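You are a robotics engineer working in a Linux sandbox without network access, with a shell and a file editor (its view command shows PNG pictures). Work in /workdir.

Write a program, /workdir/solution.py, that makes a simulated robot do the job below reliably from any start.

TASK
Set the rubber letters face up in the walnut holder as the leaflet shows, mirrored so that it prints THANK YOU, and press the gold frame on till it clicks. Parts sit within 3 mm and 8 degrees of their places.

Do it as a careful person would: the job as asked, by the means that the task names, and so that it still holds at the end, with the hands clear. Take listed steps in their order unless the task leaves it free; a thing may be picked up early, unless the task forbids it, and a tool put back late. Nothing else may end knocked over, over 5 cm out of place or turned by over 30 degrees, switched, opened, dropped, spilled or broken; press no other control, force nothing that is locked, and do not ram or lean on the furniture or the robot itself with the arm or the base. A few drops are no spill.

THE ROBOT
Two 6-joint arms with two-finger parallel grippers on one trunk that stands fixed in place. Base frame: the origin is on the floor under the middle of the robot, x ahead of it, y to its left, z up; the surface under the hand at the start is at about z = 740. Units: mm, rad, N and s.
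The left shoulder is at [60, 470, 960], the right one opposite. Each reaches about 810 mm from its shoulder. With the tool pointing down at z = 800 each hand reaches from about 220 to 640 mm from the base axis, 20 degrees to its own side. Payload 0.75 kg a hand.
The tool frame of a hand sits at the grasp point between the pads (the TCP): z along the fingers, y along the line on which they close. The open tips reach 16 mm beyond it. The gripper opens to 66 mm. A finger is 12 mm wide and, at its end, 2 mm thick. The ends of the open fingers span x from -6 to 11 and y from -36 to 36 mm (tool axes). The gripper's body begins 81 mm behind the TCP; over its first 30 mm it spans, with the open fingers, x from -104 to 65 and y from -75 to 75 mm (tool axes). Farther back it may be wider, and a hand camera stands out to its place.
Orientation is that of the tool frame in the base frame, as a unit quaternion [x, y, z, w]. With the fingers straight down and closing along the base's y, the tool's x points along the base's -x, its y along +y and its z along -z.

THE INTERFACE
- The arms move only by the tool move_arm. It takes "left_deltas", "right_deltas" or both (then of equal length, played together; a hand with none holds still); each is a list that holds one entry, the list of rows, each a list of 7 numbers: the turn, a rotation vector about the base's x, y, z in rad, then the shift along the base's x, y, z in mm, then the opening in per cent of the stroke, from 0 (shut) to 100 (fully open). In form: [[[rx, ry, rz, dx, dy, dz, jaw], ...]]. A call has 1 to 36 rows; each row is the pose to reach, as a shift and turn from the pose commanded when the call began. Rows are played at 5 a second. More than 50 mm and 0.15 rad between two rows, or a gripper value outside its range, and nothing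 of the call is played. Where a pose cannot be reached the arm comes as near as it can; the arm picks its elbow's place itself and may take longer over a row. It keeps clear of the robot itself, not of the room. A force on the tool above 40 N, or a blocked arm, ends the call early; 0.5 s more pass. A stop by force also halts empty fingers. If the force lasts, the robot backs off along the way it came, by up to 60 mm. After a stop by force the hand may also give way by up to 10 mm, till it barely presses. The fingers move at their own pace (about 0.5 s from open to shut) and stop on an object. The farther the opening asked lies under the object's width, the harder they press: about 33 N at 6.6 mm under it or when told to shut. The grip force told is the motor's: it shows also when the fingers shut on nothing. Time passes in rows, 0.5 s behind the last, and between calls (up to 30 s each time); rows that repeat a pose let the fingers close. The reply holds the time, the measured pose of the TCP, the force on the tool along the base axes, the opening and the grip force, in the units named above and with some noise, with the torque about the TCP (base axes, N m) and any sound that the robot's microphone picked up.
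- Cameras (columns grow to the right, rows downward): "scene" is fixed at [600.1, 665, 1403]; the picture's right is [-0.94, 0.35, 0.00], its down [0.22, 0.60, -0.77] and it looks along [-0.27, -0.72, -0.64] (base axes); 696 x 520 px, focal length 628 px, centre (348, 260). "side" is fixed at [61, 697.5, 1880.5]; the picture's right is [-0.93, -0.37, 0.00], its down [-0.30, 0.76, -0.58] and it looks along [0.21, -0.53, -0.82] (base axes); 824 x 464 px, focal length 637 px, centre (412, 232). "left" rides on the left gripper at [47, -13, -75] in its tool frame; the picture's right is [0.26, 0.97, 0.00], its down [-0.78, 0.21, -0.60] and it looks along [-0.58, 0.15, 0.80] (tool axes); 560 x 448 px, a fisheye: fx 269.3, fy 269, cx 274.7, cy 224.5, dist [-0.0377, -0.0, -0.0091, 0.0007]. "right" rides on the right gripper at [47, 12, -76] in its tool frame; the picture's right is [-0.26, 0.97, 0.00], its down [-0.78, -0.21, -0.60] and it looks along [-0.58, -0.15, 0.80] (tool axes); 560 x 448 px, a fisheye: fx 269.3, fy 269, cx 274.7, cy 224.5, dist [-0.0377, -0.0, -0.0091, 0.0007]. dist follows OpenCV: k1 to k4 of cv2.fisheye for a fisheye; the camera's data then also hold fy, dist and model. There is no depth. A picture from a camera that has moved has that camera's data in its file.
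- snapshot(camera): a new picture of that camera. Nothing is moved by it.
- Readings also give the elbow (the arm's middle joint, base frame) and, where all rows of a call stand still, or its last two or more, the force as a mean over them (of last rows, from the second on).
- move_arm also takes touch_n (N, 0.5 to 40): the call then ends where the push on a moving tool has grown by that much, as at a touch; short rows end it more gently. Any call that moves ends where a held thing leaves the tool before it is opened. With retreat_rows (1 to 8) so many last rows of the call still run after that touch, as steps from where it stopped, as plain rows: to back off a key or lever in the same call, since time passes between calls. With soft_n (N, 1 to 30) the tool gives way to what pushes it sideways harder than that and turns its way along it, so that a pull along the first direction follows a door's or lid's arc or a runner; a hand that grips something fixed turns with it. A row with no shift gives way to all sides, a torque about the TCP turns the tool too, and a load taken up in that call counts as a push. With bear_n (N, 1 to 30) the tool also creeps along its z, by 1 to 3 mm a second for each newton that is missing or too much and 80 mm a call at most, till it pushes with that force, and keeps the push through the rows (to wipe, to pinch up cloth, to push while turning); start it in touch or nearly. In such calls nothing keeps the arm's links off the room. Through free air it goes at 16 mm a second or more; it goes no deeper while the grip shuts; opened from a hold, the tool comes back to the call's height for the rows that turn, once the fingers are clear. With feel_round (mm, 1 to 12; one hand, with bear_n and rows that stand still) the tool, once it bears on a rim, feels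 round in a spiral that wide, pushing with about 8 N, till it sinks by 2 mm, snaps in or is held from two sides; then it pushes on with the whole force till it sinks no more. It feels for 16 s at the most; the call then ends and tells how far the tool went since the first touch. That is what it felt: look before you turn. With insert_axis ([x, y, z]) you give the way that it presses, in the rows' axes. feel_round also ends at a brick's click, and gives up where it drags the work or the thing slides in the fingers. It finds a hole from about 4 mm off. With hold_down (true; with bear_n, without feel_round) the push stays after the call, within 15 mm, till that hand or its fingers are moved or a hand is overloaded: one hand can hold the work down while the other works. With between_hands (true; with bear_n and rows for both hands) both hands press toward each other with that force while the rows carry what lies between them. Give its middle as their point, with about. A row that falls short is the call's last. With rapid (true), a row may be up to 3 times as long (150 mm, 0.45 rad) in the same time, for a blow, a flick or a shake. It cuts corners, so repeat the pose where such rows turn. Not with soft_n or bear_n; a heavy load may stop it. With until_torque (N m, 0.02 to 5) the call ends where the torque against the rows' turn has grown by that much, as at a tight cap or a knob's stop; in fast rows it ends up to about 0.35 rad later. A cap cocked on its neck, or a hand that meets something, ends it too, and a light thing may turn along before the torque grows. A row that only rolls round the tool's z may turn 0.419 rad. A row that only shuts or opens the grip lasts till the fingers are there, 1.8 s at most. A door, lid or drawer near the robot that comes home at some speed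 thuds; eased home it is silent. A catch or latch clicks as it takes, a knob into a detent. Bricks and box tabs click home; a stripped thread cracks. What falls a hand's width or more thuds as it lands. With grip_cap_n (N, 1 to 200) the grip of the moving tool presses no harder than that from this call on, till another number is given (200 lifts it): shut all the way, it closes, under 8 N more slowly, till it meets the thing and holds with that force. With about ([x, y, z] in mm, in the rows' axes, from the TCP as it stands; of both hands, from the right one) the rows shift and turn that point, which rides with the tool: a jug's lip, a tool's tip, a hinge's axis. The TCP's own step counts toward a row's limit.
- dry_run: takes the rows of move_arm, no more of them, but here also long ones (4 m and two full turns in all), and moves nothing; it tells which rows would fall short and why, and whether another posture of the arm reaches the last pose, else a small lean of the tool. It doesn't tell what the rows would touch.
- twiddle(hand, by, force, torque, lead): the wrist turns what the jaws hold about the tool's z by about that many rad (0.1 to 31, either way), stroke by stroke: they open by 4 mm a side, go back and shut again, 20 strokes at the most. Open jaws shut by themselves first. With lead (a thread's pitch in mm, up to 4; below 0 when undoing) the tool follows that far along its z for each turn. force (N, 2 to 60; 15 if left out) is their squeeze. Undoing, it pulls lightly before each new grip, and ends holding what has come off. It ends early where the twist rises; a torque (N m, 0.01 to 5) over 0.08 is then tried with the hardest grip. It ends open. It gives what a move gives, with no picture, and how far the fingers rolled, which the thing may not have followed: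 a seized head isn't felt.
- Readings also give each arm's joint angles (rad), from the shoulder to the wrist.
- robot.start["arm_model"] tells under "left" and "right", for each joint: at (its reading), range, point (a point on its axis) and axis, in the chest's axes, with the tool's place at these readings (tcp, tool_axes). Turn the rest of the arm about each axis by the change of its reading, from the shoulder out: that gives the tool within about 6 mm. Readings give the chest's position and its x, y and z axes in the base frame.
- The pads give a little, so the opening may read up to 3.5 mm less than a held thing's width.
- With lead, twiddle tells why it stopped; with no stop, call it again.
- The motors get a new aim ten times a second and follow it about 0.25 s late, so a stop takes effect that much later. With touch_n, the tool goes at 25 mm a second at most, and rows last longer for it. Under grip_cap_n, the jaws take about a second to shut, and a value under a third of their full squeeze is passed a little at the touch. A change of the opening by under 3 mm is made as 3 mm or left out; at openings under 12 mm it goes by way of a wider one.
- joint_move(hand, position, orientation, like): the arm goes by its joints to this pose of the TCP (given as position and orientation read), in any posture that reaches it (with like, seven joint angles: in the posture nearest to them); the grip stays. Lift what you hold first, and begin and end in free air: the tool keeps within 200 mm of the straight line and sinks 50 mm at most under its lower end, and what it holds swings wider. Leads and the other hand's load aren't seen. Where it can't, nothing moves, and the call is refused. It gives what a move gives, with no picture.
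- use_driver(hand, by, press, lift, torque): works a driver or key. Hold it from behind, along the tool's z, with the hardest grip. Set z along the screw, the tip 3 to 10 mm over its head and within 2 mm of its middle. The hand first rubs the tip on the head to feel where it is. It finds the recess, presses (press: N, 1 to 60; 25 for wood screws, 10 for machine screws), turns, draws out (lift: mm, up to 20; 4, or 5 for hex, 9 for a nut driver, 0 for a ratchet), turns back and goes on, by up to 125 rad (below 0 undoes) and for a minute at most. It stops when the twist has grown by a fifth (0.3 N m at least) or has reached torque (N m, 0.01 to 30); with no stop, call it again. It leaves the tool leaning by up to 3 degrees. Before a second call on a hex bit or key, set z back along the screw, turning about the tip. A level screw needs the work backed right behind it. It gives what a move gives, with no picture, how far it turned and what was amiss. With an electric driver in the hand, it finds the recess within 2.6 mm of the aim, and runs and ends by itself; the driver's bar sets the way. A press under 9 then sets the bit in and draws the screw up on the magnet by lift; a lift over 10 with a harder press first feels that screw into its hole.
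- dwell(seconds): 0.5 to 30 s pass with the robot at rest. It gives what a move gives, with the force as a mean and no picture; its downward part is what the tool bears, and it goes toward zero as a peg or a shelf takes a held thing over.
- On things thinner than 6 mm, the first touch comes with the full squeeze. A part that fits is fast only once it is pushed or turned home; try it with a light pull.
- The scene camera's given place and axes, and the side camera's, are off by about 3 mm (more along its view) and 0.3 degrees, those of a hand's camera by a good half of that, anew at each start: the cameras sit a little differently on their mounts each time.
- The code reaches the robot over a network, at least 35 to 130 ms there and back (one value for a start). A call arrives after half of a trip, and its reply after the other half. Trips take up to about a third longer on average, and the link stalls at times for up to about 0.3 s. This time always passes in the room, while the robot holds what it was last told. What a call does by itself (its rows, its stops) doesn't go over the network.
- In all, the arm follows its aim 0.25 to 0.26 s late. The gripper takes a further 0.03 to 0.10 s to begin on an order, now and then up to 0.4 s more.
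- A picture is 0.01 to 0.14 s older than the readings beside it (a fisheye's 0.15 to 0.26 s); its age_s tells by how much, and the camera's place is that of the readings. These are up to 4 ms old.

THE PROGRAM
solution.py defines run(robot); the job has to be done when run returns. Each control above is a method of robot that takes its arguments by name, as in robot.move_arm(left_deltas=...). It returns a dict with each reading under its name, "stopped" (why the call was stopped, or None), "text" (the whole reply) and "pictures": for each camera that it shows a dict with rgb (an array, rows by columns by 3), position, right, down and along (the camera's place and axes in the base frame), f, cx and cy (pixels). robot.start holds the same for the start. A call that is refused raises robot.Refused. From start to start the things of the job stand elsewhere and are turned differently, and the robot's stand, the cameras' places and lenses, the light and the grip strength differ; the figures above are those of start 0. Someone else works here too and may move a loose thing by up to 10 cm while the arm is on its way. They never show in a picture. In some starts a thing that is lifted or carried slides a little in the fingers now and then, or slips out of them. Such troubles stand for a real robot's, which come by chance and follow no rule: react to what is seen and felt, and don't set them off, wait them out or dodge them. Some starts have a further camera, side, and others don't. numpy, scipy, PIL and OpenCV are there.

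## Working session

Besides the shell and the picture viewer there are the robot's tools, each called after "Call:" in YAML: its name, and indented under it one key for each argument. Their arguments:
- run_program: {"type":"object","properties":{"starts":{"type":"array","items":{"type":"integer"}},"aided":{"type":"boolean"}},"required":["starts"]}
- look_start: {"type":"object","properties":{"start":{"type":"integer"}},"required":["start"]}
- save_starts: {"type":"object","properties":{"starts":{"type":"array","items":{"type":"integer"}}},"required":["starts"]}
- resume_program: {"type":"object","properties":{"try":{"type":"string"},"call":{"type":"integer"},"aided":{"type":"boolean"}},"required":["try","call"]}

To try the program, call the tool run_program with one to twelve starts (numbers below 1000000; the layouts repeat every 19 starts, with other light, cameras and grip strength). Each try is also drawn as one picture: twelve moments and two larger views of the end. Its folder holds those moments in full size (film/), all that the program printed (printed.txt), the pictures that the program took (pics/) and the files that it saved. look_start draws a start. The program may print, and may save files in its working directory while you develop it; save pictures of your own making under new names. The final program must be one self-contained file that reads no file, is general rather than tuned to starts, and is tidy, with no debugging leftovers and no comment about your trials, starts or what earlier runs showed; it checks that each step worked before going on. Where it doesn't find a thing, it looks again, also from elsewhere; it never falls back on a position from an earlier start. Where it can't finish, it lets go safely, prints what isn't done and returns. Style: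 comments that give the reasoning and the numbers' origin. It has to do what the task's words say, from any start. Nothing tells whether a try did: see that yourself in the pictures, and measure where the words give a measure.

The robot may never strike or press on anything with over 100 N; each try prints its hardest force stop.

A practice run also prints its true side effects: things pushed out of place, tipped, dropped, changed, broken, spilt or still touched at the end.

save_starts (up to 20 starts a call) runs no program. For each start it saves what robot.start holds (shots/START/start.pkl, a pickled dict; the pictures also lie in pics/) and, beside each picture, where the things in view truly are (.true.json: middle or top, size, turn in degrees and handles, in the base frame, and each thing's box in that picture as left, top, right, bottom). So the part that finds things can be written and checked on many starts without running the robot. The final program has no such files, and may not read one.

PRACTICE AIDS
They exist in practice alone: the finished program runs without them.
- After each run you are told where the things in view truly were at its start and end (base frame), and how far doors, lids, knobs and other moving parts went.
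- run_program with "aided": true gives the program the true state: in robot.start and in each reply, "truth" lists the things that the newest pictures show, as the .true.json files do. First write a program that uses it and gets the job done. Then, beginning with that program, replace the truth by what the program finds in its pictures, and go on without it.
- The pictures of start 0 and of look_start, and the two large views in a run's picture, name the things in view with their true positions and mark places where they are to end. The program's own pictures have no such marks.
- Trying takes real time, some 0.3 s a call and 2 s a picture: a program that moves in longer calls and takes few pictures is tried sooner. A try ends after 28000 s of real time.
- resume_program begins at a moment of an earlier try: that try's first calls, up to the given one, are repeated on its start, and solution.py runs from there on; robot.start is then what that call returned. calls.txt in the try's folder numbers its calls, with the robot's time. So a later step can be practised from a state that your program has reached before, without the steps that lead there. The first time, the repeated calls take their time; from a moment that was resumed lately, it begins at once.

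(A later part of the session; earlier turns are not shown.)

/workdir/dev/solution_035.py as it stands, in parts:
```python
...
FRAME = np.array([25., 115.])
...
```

```bash
cd /workdir; sed -n 1853,2348p solution.py
```

```text
class Job:
    def __init__(self, robot):
        self.robot = robot
        self.scene = Scene()
        board = self.locate_board()
        if board is None:
            raise Trouble("no camera shows the board")
        self.arms = [Arm(robot, hand, inv(board)) for hand in ("left", "right")]
        self.out = set(self.arms)       # the arms that are not parked
        self.load = None
        self.presses = 0                # on the frame, since it was laid on
        for arm in self.arms:
            self.look(arm)

    def locate_board(self):
        for camera in ("scene", "side", "left", "right") * 2:
            try:
                board = find_board(snapshot(self.robot, camera))
            except self.robot.Refused:
                continue
            if board is not None:
                return board
        return None

    def follow_board(self):
        """Finds the board anew, with the arms raised as they were at first. If it lies
        elsewhere by more than the cameras disagree, someone has shifted it."""
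        for arm in list(self.out):
            self.park(arm)
        self.out = set(self.arms)
        for arm in self.arms:
            arm.travel(np.array([arm.q, arm.raised]))
        board, corners = self.locate_board(), grid(*np.c_[-BOARD, BOARD], [0])
        if board is None:               # a frame that has dropped onto the holder can hide it
            return
        if norm(apply(self.arms[0].base @ board, corners) - corners).max() > 15:
            self.scene.leaflet = None
            for arm in self.arms:
                arm.begin_learning(inv(board))
                self.look(arm)
            raise Trouble("the board is not where it was")

    # ------------------------------------------------------------ moving and looking

    def go(self, arm, tool):
        """Takes the hand up, over and down to a pose, with the other arm out of the way."""
        for other in self.out - {arm}:
            self.park(other)
        self.out.add(arm)
        self.transit(arm, tool)

    def park(self, arm):
        side = 1 if arm.hand == "left" else -1
        self.transit(arm, arm.base @ pose(rz(-side * 0.5) @ DOWN, [290, 380 * side, 1000]))
        self.out.discard(arm)

    def transit(self, arm, tool):
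        """Of ever higher ways, and then of ways nearer the robot, takes the first that is clear."""
        start, solids = arm.tool, self.scene.solids()
        load = self.load.balls() if self.load else np.zeros((0, 4))
        ways = []
        for back, height in ((0, 60), (0, 90), (0, 130), (60, 130), (120, 170), (180, 220)):
            ends = [shifted(T, UP * max(height - T[2, 3], 0)) for T in (start, tool)]
            middle = [shifted(T, [-back, 0, 0]) for T in ends] if back else []
            corners = np.array([np.clip(arm.joints(T), LOWEST - 0.2, HIGHEST + 0.1)
                                for T in (ends[0], *middle, ends[1], tool)])
            steps = np.concatenate([np.linspace(a, b, 14)[1:] for a, b in
                                    zip(corners[:-2], corners[1:-1])])[:-1]
            gap = min(clearance(arm.model(q)[0], max(arm.jaw, arm.width), solids, load)
                      - 100 * (gap_to_bar(arm.hand, q) < 0) for q in steps)
            ways.append((gap, corners))
            if gap > 6:
                break
        corners = max(ways, key=lambda way: way[0])[1]
        arm.travel(np.r_[[arm.q], corners])
        if norm(arm.tool[:3, 3] - tool[:3, 3]) > 12:
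            arm.aim = None
            raise Trouble(f"the {arm.hand} arm did not get where it was sent")

    def look(self, arm):
        view = arm.view()
        held = self.load.boxes(arm.tool @ self.load.G) if self.load else []
        view.placed = place_view(arm, view, self.scene.seated, self.scene.things(grow=1.5) + held)
        return view

    def look_from(self, arm, tool):
        arm.jaw = STROKE
        self.go(arm, tool)
        return self.look(arm)

    def look_down(self, arm, point, distance):
        """A view of a point from as near above as the arm gets."""
        options = viewpoints(arm, point, distance, self.scene.solids())
        if not options:
            return self.look(arm)
        return self.look_from(arm, min(options, key=lambda o: o[1][2] + 0.05 * RNG.random())[0])

    def look_at_holder(self, arm):
        return self.look_down(arm, np.array([0, 50 if arm.hand == "left" else -50, 50]), 170)

    def survey(self, jitter=0.):
        """Finds all things anew, from five viewpoints of each hand: its half of the holder,
        the board in front of that, the near and the far corner, and the board's end."""
        views = []
        for arm in sorted(self.arms, key=lambda arm: arm not in self.out):
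            side = np.array([1, 1 if arm.hand == "left" else -1, 1])
            views.append(self.look_at_holder(arm))
            if not views[-1].placed:
                self.follow_board()
            for point, way in (([-80, 60, 10], [1, -1, -3]), ([-100, 235, 10], [1, -1, -4]),
                               ([70, 215, 10], [0, -1, -2]), ([10, 170, 10], [0.5, 1, -3])):
                point = side * point + jitter * RNG.normal(size=3) * [30, 30, 0]
                way = unit(side * way + jitter * RNG.normal(size=3))
                options = viewpoints(arm, point, 210, self.scene.solids())
                if options:
                    views.append(self.look_from(arm, max(options, key=lambda o: o[1] @ way)[0]))
        self.scene.rebuild([view for view in views if view.placed] or views)

    def look_round(self, arm, point):
        """Three views of a point, from ways as far apart as can be."""
        options = viewpoints(arm, point, 150, self.scene.solids())
        views, ways = [], [-UP]
        for _ in range(3 if options else 0):
            tool, way = max(options, key=lambda o: min(angle(o[1], w) for w in ways)
                            + 0.1 * RNG.random())
            ways.append(way)
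            views.append(self.look_from(arm, tool))
        return views

    def inspect(self, point, block=None):
        """Looks closely at a place and enters what lies there, instead of this block.
        Which way up an H stands shows only from above."""
        arm = min(self.arms, key=lambda arm: norm(apply(arm.base, SHOULDER[arm.hand]) - point))
        if block and block.letter == "H" and block.upright:
            views = [self.look_down(arm, point, 140)]
        else:
            views = self.look_round(arm, point)
        self.scene.blocks = [other for other in self.scene.blocks if other is not block]
        block = self.scene.examine(views, point, [block.T] if block else [])
        if block:
            block.inspected = len(views) == 1 or not (block.letter == "H" and block.upright)
        return block

    # ------------------------------------------------------------ picking and placing

    def pick(self, arm, load, T, blockers, widths):
        """Takes the thing with pose T, after a look from right above it. If the arm lands
        off its mark or the fingers close on the wrong width, it aims off and tries again."""
        grip, offset = load.grip, np.zeros(3)
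        tool = T @ grip.tool
        arm.jaw = grip.opening
        self.go(arm, shifted(tool, back_way(tool) * HOVER))
        for _ in range(4):
            T = load.find(self.look(arm), T, blockers)
            tool = T @ grip.tool
            arm.line(shifted(tool, offset), pace=8)
            if norm(apply(tool, PAD) - apply(arm.tool, PAD)) < 3.5:
                arm.set_jaw(0)
                if min(abs(arm.width + 1 - w) for w in widths) < 2.5:   # the pads give 1 mm
                    break
                arm.set_jaw(grip.opening)
            offset = np.clip(offset + 0.6 * (apply(tool, PAD) - apply(arm.tool, PAD)), -2.5, 2.5)
            arm.line(shifted(tool, back_way(tool) * HOVER))
        else:
            raise Trouble("the fingers do not get hold of a part")
        # The fingers have centred it and squared it up.
        in_hand, across = inv(arm.tool) @ T, grip.tool[:3, 1]
        R = rot(np.cross(in_hand[:3, :3] @ across, [0, 1, 0])) @ in_hand[:3, :3]
        pad = apply(inv(in_hand), PAD)
        load.G = pose(R, PAD - R @ (pad - across * (across @ pad)))
        self.load = load

    def look_at_load(self, arm):
        """Looks where the hand is, and how its load sits in it. It can slide and turn
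        between the pads, but hardly across them, and a slide down is the likeliest. A turn
        needs clear proof: from above, edges behind a block can pass for its foot."""
        load, view = self.load, self.look(arm)
        tool = arm.tool
        start, pivot, across, up = tool @ load.G, apply(tool, PAD), tool[:3, 1], back_way(tool)
        axes = np.kron(np.eye(2), np.c_[across, np.cross(up, across), up])
        slides = grid([0], [-3, 0, 3], [-9, -6, -3, 0, 3], [-load.TURN, 0, load.TURN], [0], [0])
        fits = [refine([view], load.outline, T, T, pivot, axes @ load.PLAY @ axes.T)
                for T in (moved(start, axes @ slide, pivot) for slide in slides)]

        def merit(fit):
            _, along, rise, turn = (step_between(start, fit.T, pivot) @ axes)[:4]
            return fit.share - 0.02 * (abs(along) + max(-rise / 2, 1.5 * rise) + abs(turn) / DEG)

        fit = max(fits, key=merit)
        if fit.share < 0.4 or arm.width < load.grip.width - 4:
            raise Trouble("what was held does not show in the hand")
        load.G = inv(tool) @ fit.T
        return view

    def release(self, arm):
        """Opens the fingers and lifts them off; gives the pose at which the load was let go."""
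        T = arm.tool @ self.load.G
        arm.set_jaw(self.load.grip.opening)
        self.load = None
        arm.line(shifted(arm.tool, back_way(arm.tool) * HOVER))
        return T

    def stage(self, arm, target):
        """Sets the held block down on the board, and sees how it has come to rest."""
        load = self.load
        self.go(arm, shifted(target, HOVER * UP) @ inv(load.G))
        self.look_at_load(arm)
        # If it has turned in the fingers, the hand keeps its pose and the block its lean.
        R = arm.tool[:3, :3] @ load.G[:3, :3]
        middle = apply(target, MIDDLE)
        T = pose(R, set_down(R, middle[None], self.scene.grounds())[0])
        arm.line(T @ inv(load.G), pace=6)
        middle = apply(self.release(arm), MIDDLE)
        view = self.look(arm)
        block = self.scene.examine([view], middle) if target[2, 2] > 0.5 else None
        if block is None or block.letter is None:
            block = self.inspect(middle, block)
        if block is None:
            raise Trouble("a block that was set down does not show")

    def feed(self, arm, target, feigned):
        """Feeds the held block into its pocket; tells how deep it got. On the rim, the
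        arm's give can feign a depth of 4 mm, so only the full depth proves that it is
        in. What a go that failed has shown to be feigned does not count in the next."""
        def depth():
            return HOLDER_TOP - feigned - apply(arm.tool, foot)[2]

        foot = self.load.G[:3, 3]
        above = shifted(target, (POCKET_DEPTH + 4) * UP) @ inv(self.load.G)
        arm.line(above, pace=4)
        arm.trim(foot, above)
        tool = shifted(arm.tool, (depth() - 5.5) * UP)
        arm.line(tool, pace=2)
        # On the rim, it is rubbed round in a spiral with the arm's spring on it, a few
        # rows at a time: once it has dropped in, it would drag the board along.
        miss = (target[:3, 3] - apply(arm.tool, foot))[:2]
        turns = np.linspace(0, 6 * np.pi, 24)
        spiral = (0.6 + turns / 11)[:, None] * np.c_[np.cos(turns), np.sin(turns)]
        q = np.r_[arm.joints(tool)[:3], arm.q[3:]]
        goals = np.array([q + arm.wrist_turn(foot, miss + step) for step in spiral])
        for few in np.split(goals, 6):
            if depth() < 2.5:
                arm.play(few, hold=0)
        if depth() > 2.5:
            arm.line(shifted(arm.tool, (depth() - POCKET_DEPTH) * UP), pace=4)
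        return depth()

    def insert(self, arm, target):
        """Sets the held block into its pocket and checks that it sits there."""
        load, slot = self.load, LETTERS.index(self.load.letter)
        self.go(arm, shifted(target, (POCKET_DEPTH + 22) * UP) @ inv(load.G))
        self.look_at_load(arm)
        feigned = 0.
        for _ in range(6):
            tool = target @ inv(load.G)
            if not arm.reaches(tool) or clearance(tool, load.grip.width, self.scene.solids()) < -4:
                raise Trouble(f"{load.letter} has turned too far in the fingers")
            arm.line(shifted(tool, (POCKET_DEPTH + 9) * UP), pace=6)
            self.look_at_load(arm)
            depth = self.feed(arm, target, feigned)
            if depth > POCKET_DEPTH - 5:
                break
            feigned = np.clip(feigned + depth - 2, 0, 3)
            arm.line(shifted(arm.tool, 16 * UP))
        else:
            raise Trouble(f"{load.letter} does not go into its pocket")
        self.release(arm)
        self.scene.seated.add(slot)
        if not self.scene.is_seated([self.look(arm)], slot):
            raise Trouble(f"{load.letter} does not seem to sit right")

    def hook(self, arm, target, end):
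        """Lowers one end of the held frame first, 2 mm too far out, draws its skirt against
        the holder's end, and tips the other end down. So the holder sets its place
        lengthwise, and the rails close over the letters one after the other."""
        corner, outward = FRAME_SEAT[:3, 3] + [0, end * FRAME[1], 0], np.array([0, end, 0])
        pitch = np.array([-end * 3 * DEG, 0, 0])        # keeps the other end 12 mm higher
        point = apply(self.load.G @ inv(target), corner)
        above = moved(target, np.r_[2 * outward + 13 * UP, pitch], corner) @ inv(self.load.G)
        arm.line(above, pace=4)
        arm.trim(point, above, 2 * FRAME[1])
        arm.line(shifted(arm.tool, (corner[2] + 4 - apply(arm.tool, point)[2]) * UP), pace=2)
        arm.trim(point, shifted(above, -3.5 * outward), 2 * FRAME[1])
        # The wrist tips sooner than the arm follows, which would swing the frame out again.
        step = np.r_[-3 * UP - 2.5 * outward, -pitch]
        arm.line(moved(arm.tool, step, apply(arm.tool, point)), pace=2)

    def recover(self):
        """Frees the hands: a load is set down on the board, empty fingers rise."""
        for arm in self.out:
            if self.load and arm.width > 8:
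                arm.line(shifted(arm.tool, 30 * UP))
                self.put_away(arm)
            else:
                self.load = None
                arm.set_jaw(min(max(arm.width + 8, arm.jaw), STROKE))
                arm.line(shifted(arm.tool, max(80 - arm.tool[2, 3], 0) * UP))

    def put_away(self, arm):
        """Lets the load go just above a free place, however it is turned."""
        load, solids = self.load, self.scene.solids()
        cost, tool = min(((cost + effort(arm, T @ inv(load.G), load.grip.opening, solids, 3),
                           T @ inv(load.G)) for cost, T in load.places(self.scene, arm)),
                         key=lambda option: option[0])
        if cost < np.inf:
            self.go(arm, shifted(tool, HOVER * UP))
            arm.line(tool, pace=6)
        self.release(arm)

    # ------------------------------------------------------------ the steps

    def advance(self):
        """Makes one hop toward getting a block into its pocket. Tight grips are for when
        no block has an easy one, and at last the fingers may nudge a neighbour aside."""
        scene = self.scene
        if scene.doubtful and len(scene.waiting()) < len(self.missing()):
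            self.inspect(scene.doubtful.pop(0))
            return
        for grips, squeeze in ((BLOCK_GRIPS, 0), (TIGHT_GRIPS, 0), (TIGHT_GRIPS, 2.5)):
            for block in scene.waiting():
                if not block.inspected and (block.letter in ("H", None) or not block.upright):
                    self.inspect(block.middle, block)
                    return
                more = TIGHT_GRIPS if scene.misses(block) > 1 and grips is BLOCK_GRIPS else []
                hop = Planner(scene, self.arms, block, grips + more, squeeze).next_hop()
                if hop:
                    return self.make_hop(block, hop)
        raise Trouble("no grip fits a block" if scene.waiting() else "a block does not show")

    def make_hop(self, block, hop):
        scene = self.scene
        # Just to move it, it does no harm if the fingers catch the foot instead of the head.
        widths = [hop.grip.width] + ([] if hop.final else [2 * FOOT[1, 1]])
        scene.missed.append(block.middle)           # struck out once it is in the hand
        self.pick(hop.arm, Load(hop.grip, block.letter), block.T, scene.blockers(block), widths)
        scene.missed.pop()
        scene.blocks.remove(block)
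        if block.middle[2] > HOLDER_TOP:            # out of a pocket, it must not be jerked
            hop.arm.line(shifted(hop.arm.tool, 16 * UP), pace=3)
        (self.insert if hop.final else self.stage)(hop.arm, hop.target)

    def frame_hop(self, grips, target, squeeze=0.):
        """The best way to take the frame there, near its middle; None if there is none."""
        T = self.scene.frame
        solids = self.scene.solids(without=T)
        target = target if T[0, 0] > 0 else target @ HALF_TURN
        return cheapest(
            Hop(sum(effort(arm, P @ grip.tool, grip.opening, solids, squeeze) for P in (T, target))
                + (apply(grip.tool, PAD)[1] / 45) ** 2 + 0.2 * RNG.random(),
                arm, grip, target, True)
            for arm in self.arms for grip in grips)

    def drag_frame(self):
        """Drags the frame over the board to lie alongside the holder, a finger's way off."""
        scene, T = self.scene, self.scene.frame
        alongside = pose(p=[np.copysign(80, T[0, 3]), T[1, 3], BOARD_TOP])
        hop = self.frame_hop(DRAG_GRIPS, alongside, squeeze=1.5)
        if hop is None:
            raise Trouble("no grip fits the frame")
        arm, grip = hop.arm, hop.grip
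        view = self.look_from(arm, shifted(T @ grip.tool, HOVER * UP))
        T = FrameLoad(grip).find(view, T, scene.blockers(without=T))
        arm.line(T @ grip.tool, pace=5)
        arm.line(hop.target @ grip.tool, pace=5)
        arm.line(shifted(arm.tool, 3 * HOVER * UP))
        scene.frame = hop.target
        self.check_holder()

    def lay_frame(self):
        """Lays the frame over the letters and lets it down onto their shoulders."""
        scene, T = self.scene, self.scene.frame
        hop = self.frame_hop(FRAME_GRIPS, FRAME_SEAT)
        if hop is None:
            return self.drag_frame()
        arm, load, target = hop.arm, FrameLoad(hop.grip), hop.target
        for each in self.arms:
            each.clicks = 0
        self.pick(arm, load, T, scene.blockers(without=T), [hop.grip.width])
        scene.frame = None
        # From beside the holder, one picture shows the frame and all that it will hide.
        self.go(arm, shifted(target, [np.copysign(45, T[0, 3]), 0, 32]) @ inv(load.G))
        self.look_at_load(arm)
        for end in (1, -1) * 3:
            arm.line(shifted(target, 22 * UP) @ inv(load.G), pace=8)
            self.look_at_frame(arm)
            self.hook(arm, target, end)
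            if self.look_at_frame(arm) < 4.5:   # at 7 mm its skirt would stand on the holder
                break
            arm.line(shifted(arm.tool, 18 * UP))
        else:
            raise Trouble("the frame does not go over the letters")
        scene.frame, self.presses = self.release(arm), 0

    def look_at_frame(self, arm):
        """Tells how high the held frame is above its seat."""
        view = self.look_at_load(arm)
        place_by_letters(arm, view, self.load.boxes(arm.tool @ self.load.G))
        return frame_height(arm.tool @ self.load.G)

    def press_frame(self):
        """Presses on the middle of the frame's rails, harder each time, until it clicks."""
        solids = self.scene.solids(without=self.scene.frame)
        cost, arm, tool = min(((effort(arm, tool, PRESS_OPENING, solids) + 0.2 * RNG.random(),
                                arm, tool) for arm in self.arms for tool in PRESS_POSES),
                              key=lambda option: option[0])
        if cost == np.inf:
            raise Trouble("no hand gets onto the frame")
        self.presses += 1
        arm.jaw = PRESS_OPENING
        self.go(arm, shifted(tool, HOVER * UP))
        self.look(arm)
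        arm.line(shifted(tool, 6 * UP), pace=8)
        arm.trim(PAD, tool)
        arm.line(shifted(arm.tool, (tool[2, 3] - 1 - arm.tool[2, 3]) * UP), pace=2)
        for newtons in (18, 25, 32):    # push fits take up to 30 N; the arm stops at 40
            if not self.clicked():
                arm.push(PAD, newtons)
        arm.line(shifted(tool, HOVER * UP))
        if not self.clicked():
            raise Trouble("the frame does not click")

    def clicked(self):
        return any(arm.clicks for arm in self.arms)

    def check_holder(self):
        """Looks at letters and frame with both hands."""
        arms = sorted(self.arms, key=lambda arm: arm not in self.out)
        views = [self.look_at_holder(arm) for arm in arms]
        self.scene.frame = self.scene.locate_frame(views)
        self.scene.check_seats([view for view in views if view.placed])

    def missing(self):
        return [slot for slot in range(9) if slot not in self.scene.seated]

    def step(self):
        """Does the next thing that is to be done."""
        scene = self.scene
        if self.missing():
            self.advance()
            if not self.missing():
                self.check_holder()
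        elif scene.frame is None:
            raise Trouble("the frame is nowhere to be seen")
        elif frame_height(scene.frame) < 6 and self.presses < 3:
            self.press_frame()
        else:
            self.lay_frame()

    def work(self):
        """Goes step by step until the frame has clicked. After any trouble it frees the
        hands and looks at everything anew, from other viewpoints."""
        troubles, lost = 0, True
        for _ in range(90):
            try:
                if lost:
                    if troubles:
                        self.recover()
                    self.survey(jitter=0.5 * bool(troubles))
                    lost = False
                if self.clicked() and not self.missing():
                    self.check_holder()
                    return
                self.step()
            except (Trouble, self.robot.Refused) as trouble:
                print(f"Looking again: {trouble}.")
                troubles, lost = troubles + 1, True
                if troubles > 12:
                    return

    def finish(self):
        """Lets go of whatever is held and takes both arms away."""
        for step in [self.recover] + [functools.partial(self.park, arm) for arm in self.out]:
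            try:
                step()
            except (Trouble, self.robot.Refused) as trouble:
                print(f"While clearing away: {trouble}.")

    def undone(self):
        """What is left to do. The click vouches for a frame that the last look missed."""
        frame = self.scene.frame
        on = self.clicked() if frame is None else frame_height(frame) < 6
        return ([f"set the {LETTERS[slot]}" for slot in self.missing()]
                + ([] if on else ["put the frame on"])
                + ([] if self.clicked() else ["press the frame till it clicks"]))


def run(robot):
    try:
        job = Job(robot)
    except Trouble as trouble:
        print(f"Nothing is done: {trouble}.")
        return
    job.work()
    job.finish()
    undone = job.undone()
    print("Not done: " + "; ".join(undone) + "." if undone else "The stamp is set and closed.")
```

```bash
cd /workdir
cat dev/plantest.py; echo ------; cat dev/spy.py; echo ------; cat dev/spyx.py; echo -----; sed -n 1,60p dev/data.py; ls shots | tr '\n' ' '
```

```text
# plans all hops of all layouts on ideal arms
from data import *
from lay import layout,NAMES
import time,sys
class Ideal(Arm):
    def __init__(s,hand,base):
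        s.hand,s.base=hand,base; s.errors=ERROR_MEAN.copy(); s.rest=np.zeros(6)
        s.mount=pose(np.array([[.26*(1 if hand=='left' else -1),.97,0],[-.78,.21*(1 if hand=='left' else -1),-.6],[-.58,.15*(1 if hand=='left' else -1),.8]]).T,[47,-13 if hand=='left' else 12,-75])
def make(st):
    tr,H=layout(st); base=pose(p=-H); arms=[Ideal(h,base) for h in ('left','right')]
    sc=Scene(); F=tr['gold retaining frame']; sc.frame=pose(rz((F['yaw']+90)*DEG),F['centre']-H-[0,0,7])
    L=tr.get('leaflet'); sc.leaflet=pose(rz((L['yaw']+90)*DEG),(L['centre']-H-[96.3,0,0])*[1,1,0]) if L else pose(p=[160,-40,0])
    for l,n in NAMES.items():
        t=tr[n]; c=t['centre']-H; tilt={0:np.eye(3),90:ry(np.pi/2) if c[2]<10 else rx(np.pi/2),107:RESTING[4],180:RESTING[1],28:rx(.49)}[t['tilt']]
        R=rz(t['yaw']*DEG if t['tilt']==0 else RNG.random()*6.28)@tilt; b=Block(pose(R,c-R@MIDDLE),l if t['tilt']<40 else None); b.true=l; sc.blocks.append(b)
    return sc,arms
if __name__=='__main__':
  for st in map(int,sys.argv[1:]):
    sc,arms=make(st); s=''; t0=time.time()
    for slot,l in enumerate(LETTERS):
        b=[b for b in sc.blocks if b.true==l][0]; s+=f' {l}:'
        for k in range(5):
            h=Planner(sc,arms,b,BLOCK_GRIPS).next_hop()
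            if h is None: h=Planner(sc,arms,b,TIGHT_GRIPS).next_hop(); s+='SQ'
            if h is None: s+='FAIL'; break
            s+=h.arm.hand[0]+'%.0f/%.0f'%tuple(np.arccos(-(T@h.grip.tool)[2,2])/DEG for T in (b.T,h.target))+('' if h.final else '>')
            if h.final: break
            R=min((rz(y*DEG)@t for t in (*RESTING[:4],rx(-np.pi/2),ry(-np.pi/2)) for y in range(0,360,30)),key=lambda R:norm(rotvec(R.T@h.target[:3,:3])))
            b.T=pose(R,set_down(R,apply(h.target,MIDDLE)[None],[BOARD_BOX])[0]); b.letter=l if R[2,2]>.9 else None
        sc.blocks.remove(b); sc.seated.add(slot)
    print(st,'%.0fs'%(time.time()-t0),s,flush=True)
------
import pickle, traceback, time, builtins
np.set_printoptions(precision=1, suppress=True, linewidth=200)
LOG=[]; SPY=None
OUT=open('out.txt','w')
def say(*a): builtins.print(SPY.n if SPY else 0,*a,file=OUT,flush=True)
def print(*a): say('PRINT',*a)
NAMES=dict(zip(LETTERS,['letter t block','letter h block','letter a block','letter n block','letter k block','maple leaf block','letter y block','letter o block','letter u block']))
class Spy:
    def __init__(s,r): s.r=r; s.start=r.start; s.Refused=r.Refused; s.truth={}; s.take(r.start); s.n=0
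    def take(s,o):
        for t in o.get('truth') or []: s.truth[t['name']]=t
    def __getattr__(s,n):
        def f(**k):
            o=getattr(s.r,n)(**k); s.take(o); s.last=o; s.n+=1
            for l in o.get('text','').split('\n'):
                if any(w in l.lower() for w in ('sound','click','thud','heard','short')): say('   SOUND',l[:200])
            if o.get('stopped'): say('   STOPPED',str(o['stopped'])[:200])
            return o
        return f
def wrap(cls,name,after=None,before=None):
    old=getattr(cls,name) if isinstance(cls,type) else cls[name]
    def new(*a,**k):
        b=before(*a,**k) if before else None
        r=old(*a,**k)
        if after: after(r,b,*a,**k)
        return r
    if isinstance(cls,type): setattr(cls,name,new)
    else: cls[name]=new
def ps(T): return f"{apply(T,MIDDLE).round()} z{T[:3,2].round(2).tolist()} yaw{np.arctan2(T[1,0],T[0,0])/DEG:.0f}"
def ds(a,b,p):
    d=step_between(a,b,p); return f"{d[:3]} {d[3:]/DEG}"
def after_look(v,b,job,arm):
    v.n=SPY.n
    LOG.append(('look',SPY.n,arm.hand,v.T,arm.tool,arm.width,v.placed,arm.q,job.load and job.load.G,dict(SPY.truth),set(job.scene.seated),job.scene.frame,job.scene.leaflet,[(k.letter,k.T) for k in job.scene.blocks]))
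    d=norm(step_between(b,arm.tool,apply(b,PAD))[:3])
    if not v.placed or d>2.5: say('     look',arm.hand,'placed' if v.placed else 'NOT PLACED','%.1f'%d)
wrap(Job,'look',after_look,lambda job,arm:arm.tool)
def after_rebuild(r,t,sc,views):
    say('scene %.0fs'%(time.process_time()-t),'views',len(views),'seated',sorted(sc.seated),'frame',sc.frame is not None and sc.frame[:3,3],'leaflet',sc.leaflet is not None and sc.leaflet[:2,3],'doubt',[p[:2].tolist() for p in sc.doubtful],'|',' '.join(str(b.letter) if b.T[2,2]>.98 else f'{b.letter}:{ps(b.T)}' for b in sc.blocks))
wrap(Scene,'rebuild',after_rebuild,lambda *a:time.process_time())
wrap(globals(),'find_lying',lambda r,b,views,p,*a:say('     lying',[getattr(v,'n',0) for v in views],p,'%.2f'%r[1],r[0].letter,ps(r[0].T)))
wrap(Planner,'next_hop',lambda h,t,pl:say('plan',pl.block.letter,ps(pl.block.T),'%.0fs'%(time.process_time()-t),'holds',len(pl.holds),*([] if h is None else ['->',h.arm.hand,'w%d'%h.grip.width,'tilts %.0f %.0f'%tuple(np.arccos(-(T@h.grip.tool)[2,2])/DEG for T in (pl.block.T,h.target)),'cost %.1f'%h.cost,'SEAT' if h.final else ps(h.target)])),lambda *a:time.process_time())
wrap(Job,'pick',lambda r,b,job,arm,load,T,bl,w:say('  picked: calls',SPY.n-b,'grip',ds(inv(load.grip.tool),job.load.G,PAD),'w',arm.width),lambda *a:SPY.n)
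wrap(Arm,'set_jaw',lambda r,b,arm,w: w==0 and not 15.5<arm.width<18 and say('     shut on',arm.width))
wrap(Job,'look_at_load',lambda r,b,job,arm:say('  load',ds(b,job.load.G,PAD)),lambda job,arm:job.load.G)
wrap(Job,'feed',lambda r,b,job,arm,target,f:say('  feed','%.1f feigned %.1f'%(r,f),'ok' if r>7 else 'False','calls',SPY.n-b,'at',(arm.tool@job.load.G-target)[:3,3],'F',np.array(arm.reply[arm.hand+'_force'])),lambda *a:SPY.n)
def after_play(way,b,arm,goals,hold=1):
    LOG.append(('play',SPY.n,arm.hand,b,np.array(goals),arm.aim,arm.q,arm.tool,arm.reply[arm.hand+'_force']))
wrap(Arm,'play',after_play,lambda arm,*a,**k:arm.q.copy())
def after_jaw(r,b,arm,w):
    if w==0: LOG.append(('jaw',SPY.n,arm.hand,arm.tool,arm.width))
wrap(Arm,'set_jaw',after_jaw)
def truth_of(name):
    t=[x for k,x in SPY.truth.items() if name in k]; h=[x for k,x in SPY.truth.items() if 'holder' in k]
    return (np.array(t[0]['centre'])-[*h[0]['centre'][:2],740],t[0].get('tilt'),t[0].get('foot_top_z')) if t and h else ''
wrap(Job,'look_at_frame',lambda r,b,job,arm:say('  frame h %.1f'%r,apply(arm.tool@job.load.G,[0,0,7]),rotvec((arm.tool@job.load.G)[:3,:3]@(rz(0) if (arm.tool@job.load.G)[0,0]>0 else rz(np.pi)))/DEG,'true',*truth_of('frame')))
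wrap(Arm,'push',lambda r,b,arm,p,n:say('  push',n,apply(arm.tool,p),arm.reply[arm.hand+'_force']))
wrap(Job,'press_frame',lambda r,b,job:say('pressed',SPY.n-b),lambda job:SPY.n)
wrap(Job,'drag_frame',lambda r,b,job:say('dragged',*truth_of('frame')))
wrap(Job,'lay_frame',lambda r,b,job:say('laid',job.scene.frame[:3,3],'%.1f'%frame_height(job.scene.frame)))
wrap(Job,'check_holder',lambda r,b,job:say('holder',job.missing(),job.scene.frame is not None and (job.scene.frame[:3,3],round(frame_height(job.scene.frame),1))))
go=run
def run(robot):
    global SPY
    SPY=Spy(robot)
    if robot.start['time']>5 and SPY.truth:
        def init(s,old=Scene.__init__):
            old(s); s.seated={k for k,l in enumerate(LETTERS) if abs(SPY.truth.get(NAMES[l],{'centre':[0,0,0]})['centre'][2]-782)<2}
        Scene.__init__=init
    try: go(SPY)
    except Exception: say(traceback.format_exc()); builtins.print('EXC')
    finally: say('END cpu %.0f'%time.process_time()); pickle.dump(LOG,open('log.pkl','wb'))
------
import pickle, traceback, time, builtins
np.set_printoptions(precision=1, suppress=True, linewidth=200)
LOG=[]; SPY=None
OUT=open('out.txt','w')
def say(*a): builtins.print(SPY.n if SPY else 0,*a,file=OUT,flush=True)
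def print(*a): say('PRINT',*a)
NAMES=dict(zip(LETTERS,['letter t block','letter h block','letter a block','letter n block','letter k block','maple leaf block','letter y block','letter o block','letter u block']))
class Spy:
    def __init__(s,r): s.r=r; s.start=r.start; s.Refused=r.Refused; s.truth={}; s.take(r.start); s.n=0
    def take(s,o):
        for t in o.get('truth') or []: s.truth[t['name']]=t
    def __getattr__(s,n):
        def f(**k):
            o=getattr(s.r,n)(**k); s.take(o); s.last=o; s.n+=1
            for l in o.get('text','').split('\n'):
                if any(w in l.lower() for w in ('sound','click','thud','heard','short')): say('   SOUND',l[:200])
            if o.get('stopped'): say('   STOPPED',str(o['stopped'])[:200])
            return o
        return f
def wrap(cls,name,after=None,before=None):
    old=getattr(cls,name) if isinstance(cls,type) else cls[name]
    def new(*a,**k):
        b=before(*a,**k) if before else None
        r=old(*a,**k)
        if after: after(r,b,*a,**k)
        return r
    if isinstance(cls,type): setattr(cls,name,new)
    else: cls[name]=new
def ps(T): return f"{apply(T,MIDDLE).round()} z{T[:3,2].round(2).tolist()} yaw{np.arctan2(T[1,0],T[0,0])/DEG:.0f}"
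def ds(a,b,p):
    d=step_between(a,b,p); return f"{d[:3]} {d[3:]/DEG}"
def after_look(v,b,job,arm):
    v.n=SPY.n
    LOG.append(('look',SPY.n,arm.hand,v.T,arm.tool,arm.width,v.placed,arm.q,job.load and job.load.G,dict(SPY.truth),set(job.scene.seated),job.scene.frame,job.scene.leaflet,[(k.letter,k.T) for k in job.scene.blocks]))
    d=norm(step_between(b,arm.tool,apply(b,PAD))[:3])
    if not v.placed or d>2.5: say('     look',arm.hand,'placed' if v.placed else 'NOT PLACED','%.1f'%d)
wrap(Job,'look',after_look,lambda job,arm:arm.tool)
def after_rebuild(r,t,sc,views):
    say('scene %.0fs'%(time.process_time()-t),'views',len(views),'seated',sorted(sc.seated),'frame',sc.frame is not None and sc.frame[:3,3],'leaflet',sc.leaflet is not None and sc.leaflet[:2,3],'doubt',[p[:2].tolist() for p in sc.doubtful],'|',' '.join(str(b.letter) if b.T[2,2]>.98 else f'{b.letter}:{ps(b.T)}' for b in sc.blocks))
wrap(Scene,'rebuild',after_rebuild,lambda *a:time.process_time())
wrap(globals(),'find_lying',lambda r,b,views,p,*a:say('     lying',[getattr(v,'n',0) for v in views],p,'%.2f'%r[1],r[0].letter,ps(r[0].T)))
wrap(Planner,'next_hop',lambda h,t,pl:say('plan',pl.block.letter,ps(pl.block.T),'%.0fs'%(time.process_time()-t),'holds',len(pl.holds),*([] if h is None else ['->',h.arm.hand,'w%d'%h.grip.width,'tilts %.0f %.0f'%tuple(np.arccos(-(T@h.grip.tool)[2,2])/DEG for T in (pl.block.T,h.target)),'cost %.1f'%h.cost,'SEAT' if h.final else ps(h.target)])),lambda *a:time.process_time())
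wrap(Job,'pick',lambda r,b,job,arm,load,T,bl,w:say('  picked: calls',SPY.n-b,'grip',ds(inv(load.grip.tool),job.load.G,PAD),'w',arm.width),lambda *a:SPY.n)
wrap(Arm,'set_jaw',lambda r,b,arm,w: w==0 and not 15.5<arm.width<18 and say('     shut on',arm.width))
wrap(Job,'look_at_load',lambda r,b,job,arm:say('  load',ds(b,job.load.G,PAD)),lambda job,arm:job.load.G)
wrap(Job,'feed',lambda r,b,job,arm,target:say('  feed',r,'calls',SPY.n-b,'at',(arm.tool@job.load.G-target)[:3,3],'F',np.array(arm.reply[arm.hand+'_force'])),lambda *a:SPY.n)
def after_play(way,b,arm,goals,hold=1):
    LOG.append(('play',SPY.n,arm.hand,b,np.array(goals),arm.aim,arm.q,arm.tool,arm.reply[arm.hand+'_force']))
wrap(Arm,'play',after_play,lambda arm,*a,**k:arm.q.copy())
def after_jaw(r,b,arm,w):
    if w==0: LOG.append(('jaw',SPY.n,arm.hand,arm.tool,arm.width))
wrap(Arm,'set_jaw',after_jaw)
def truth_of(name):
    t=[x for k,x in SPY.truth.items() if name in k]; h=[x for k,x in SPY.truth.items() if 'holder' in k]
    return (np.array(t[0]['centre'])-[*h[0]['centre'][:2],740],t[0].get('tilt'),t[0].get('foot_top_z')) if t and h else ''
wrap(Job,'look_at_frame',lambda r,b,job,arm:say('  frame h %.1f'%r,apply(arm.tool@job.load.G,[0,0,7]),rotvec((arm.tool@job.load.G)[:3,:3]@(rz(0) if (arm.tool@job.load.G)[0,0]>0 else rz(np.pi)))/DEG,'true',*truth_of('frame')))
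wrap(Arm,'push',lambda r,b,arm,p,n:say('  push',n,apply(arm.tool,p),arm.reply[arm.hand+'_force']))
wrap(Job,'press_frame',lambda r,b,job:say('pressed',SPY.n-b),lambda job:SPY.n)
wrap(Job,'drag_frame',lambda r,b,job:say('dragged',*truth_of('frame')))
wrap(Job,'lay_frame',lambda r,b,job:say('laid',job.scene.frame[:3,3],'%.1f'%frame_height(job.scene.frame)))
wrap(Job,'check_holder',lambda r,b,job:say('holder',job.missing(),job.scene.frame is not None and (job.scene.frame[:3,3],round(frame_height(job.scene.frame),1))))
go=run
def run(robot):
    global SPY
    SPY=Spy(robot)
    if robot.start['time']>5 and SPY.truth:
        def init(s,old=Scene.__init__):
            old(s); s.seated={k for k,l in enumerate(LETTERS) if abs(SPY.truth.get(NAMES[l],{'centre':[0,0,0]})['centre'][2]-782)<2}
        Scene.__init__=init
    try: go(SPY)
    except Exception: say(traceback.format_exc()); builtins.print('EXC')
    finally: say('END cpu %.0f'%time.process_time()); pickle.dump(LOG,open('log.pkl','wb'))
def hook2(self, arm, target, end, kind):
    corner, outward = FRAME_SEAT[:3, 3] + [0, end * FRAME[1], 0], np.array([0, end, 0])
    pitch = np.array([-end * 3 * DEG, 0, 0])
    point = apply(self.load.G @ inv(target), corner)
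    above = moved(target, np.r_[2 * outward + 13 * UP, pitch], corner) @ inv(self.load.G)
    arm.line(above, pace=4)
    arm.trim(point, above, 2 * FRAME[1])
    arm.line(shifted(arm.tool, (corner[2] + 4 - apply(arm.tool, point)[2]) * UP), pace=2)
    arm.trim(point, shifted(above, -3.5 * outward), 2 * FRAME[1])
    if kind=='A': arm.line(moved(arm.tool, np.r_[-3 * UP - 2.5*outward, -pitch], apply(arm.tool, point)), pace=2)
    else:
        arm.line(shifted(arm.tool, (target @ inv(self.load.G) - arm.tool)[2, 3] * UP - 1.5*UP - outward), pace=2)
        if kind=='C': arm.trim(point, shifted(above, -4.5 * outward), 2 * FRAME[1])
def test(self, arm, target, end, old=Job.hook):
    for k in range(18):
        end=(1,-1)[k%2]; kind='ABC'[k%3]
        if k: arm.line(shifted(arm.tool, 18 * UP)); arm.line(shifted(target, 22 * UP) @ inv(self.load.G), pace=8); self.look_at_frame(arm)
        hook2(self,arm,target,end,kind); F=np.round(arm.reply[arm.hand+'_force'])
        h=self.look_at_frame(arm); say('TEST',kind,end,'%.1f'%h,truth_of('frame')[2],F)
        if self.clicked(): break
    raise SystemError
Job.hook=test
-----
from core import *
import pickle,glob,json
np.set_printoptions(precision=2, suppress=True, linewidth=170)
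def picture(d,n,cam):
    f=f'{d}/pics/{n:03d}_{cam}'; p=json.load(open(f+'.json')); p['rgb']=cv2.imread(f+'.png')[:,:,::-1]; return p
def folder(run,st): return glob.glob(f'/workdir/runs/{run}_start{st}*')[0] if not glob.glob(f'/workdir/runs/{run}_start{st}') else f'/workdir/runs/{run}_start{st}'
def getlog(run,st): return pickle.load(open(folder(run,st)+'/log.pkl','rb'))
def getview(run,st,n,log=None):
    looks=[e for e in log or getlog(run,st) if e[0]=='look']
    k=[e[1] for e in looks].index(n); e=looks[k]
    files=sorted(glob.glob(folder(run,st)+'/pics/*.png'),key=lambda f:int(f.split('/')[-1].split('_')[0]))
    f=[f for f in files if f.endswith(('left.png','right.png'))][k-len(looks)]
    snaps=[int(l.split()[0]) for l in open(folder(run,st)+'/calls.txt') if l.split()[-1]=='snapshot']
    later=[f for f in files if not f.split('/')[-1].startswith('000_')]
    if len(snaps)==len(later) and n in snaps and e[2] in later[snaps.index(n)]: f=later[snaps.index(n)]
    assert e[2] in f
    v=View(picture(folder(run,st),int(f.split('/')[-1].split('_')[0]),e[2]),e[3]); mask_fingers(v,e[4],e[5])
    v.n,v.hand,v.tool,v.width,v.placed,v.q,v.G,v.truth=n,e[2],e[4],e[5],e[6],e[7],e[8],e[9]
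    sc=Scene(); sc.seated,sc.frame,sc.leaflet=e[10:13]; sc.blocks=[Block(T,l) for l,T in e[13]]; v.scene=sc
    return v
def load(run,st):
    log=pickle.load(open(f'/workdir/runs/{run}_start{st}/log.pkl','rb'))
    base=log[0][2]; L=[]
    for e in log:
        if e[0]=='look':
            v=View(e[3],e[4]); mask_fingers(v,e[5],e[6]); v.hand=e[1]; v.tag=e[2]; v.tool=e[5]; v.share=e[7]; v.truth=e[8]; v.st=st; v.base=base; L.append(v)
    return log,L
def crop(v,c,mm=26,size=200):
    u=v.project(np.array([c],float))[0]; k=size/2/(mm*v.lens.f[0]/norm(c-v.eye))
    M=np.array([[k,0,size/2-k*u[0]],[0,k,size/2-k*u[1]]])
    return cv2.warpAffine(v.rgb[:,:,::-1].astype(np.uint8),M,(size,size),flags=cv2.INTER_CUBIC),M
def full(v): return v.rgb[:,:,::-1].astype(np.uint8).copy(),np.eye(2,3)
def dots(imM,v,P,col=(0,0,255)):
    im,M=imM
    for u in v.project(P): cv2.circle(im,tuple(np.int32(M@[*u,1])),1,col,-1)
    return imM
def sheet(ims,n,name='/tmp/t.png'):
    ims=list(ims)+[ims[0]*0]*(-len(ims)%n)
    cv2.imwrite(name,np.vstack([np.hstack(ims[k:k+n]) for k in range(0,len(ims),n)]))

def looks(run,st,a,b,log=None):
    log=log or getlog(run,st)
    return [getview(run,st,e[1],log) for e in log if e[0]=='look' and a<=e[1]<=b]
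0 1 10 100 101 102 103 104 105 106 107 108 109 11 110 111 112 113 114 115 116 117 118 119 12 120 121 122 123 124 125 126 127 128 129 13 130 131 132 133 134 135 136 137 138 139 14 15 16 17 18 2 200 201 202 203 204 205 206 207 208 209 210 211 3 4 5 6 7 8 9 
```

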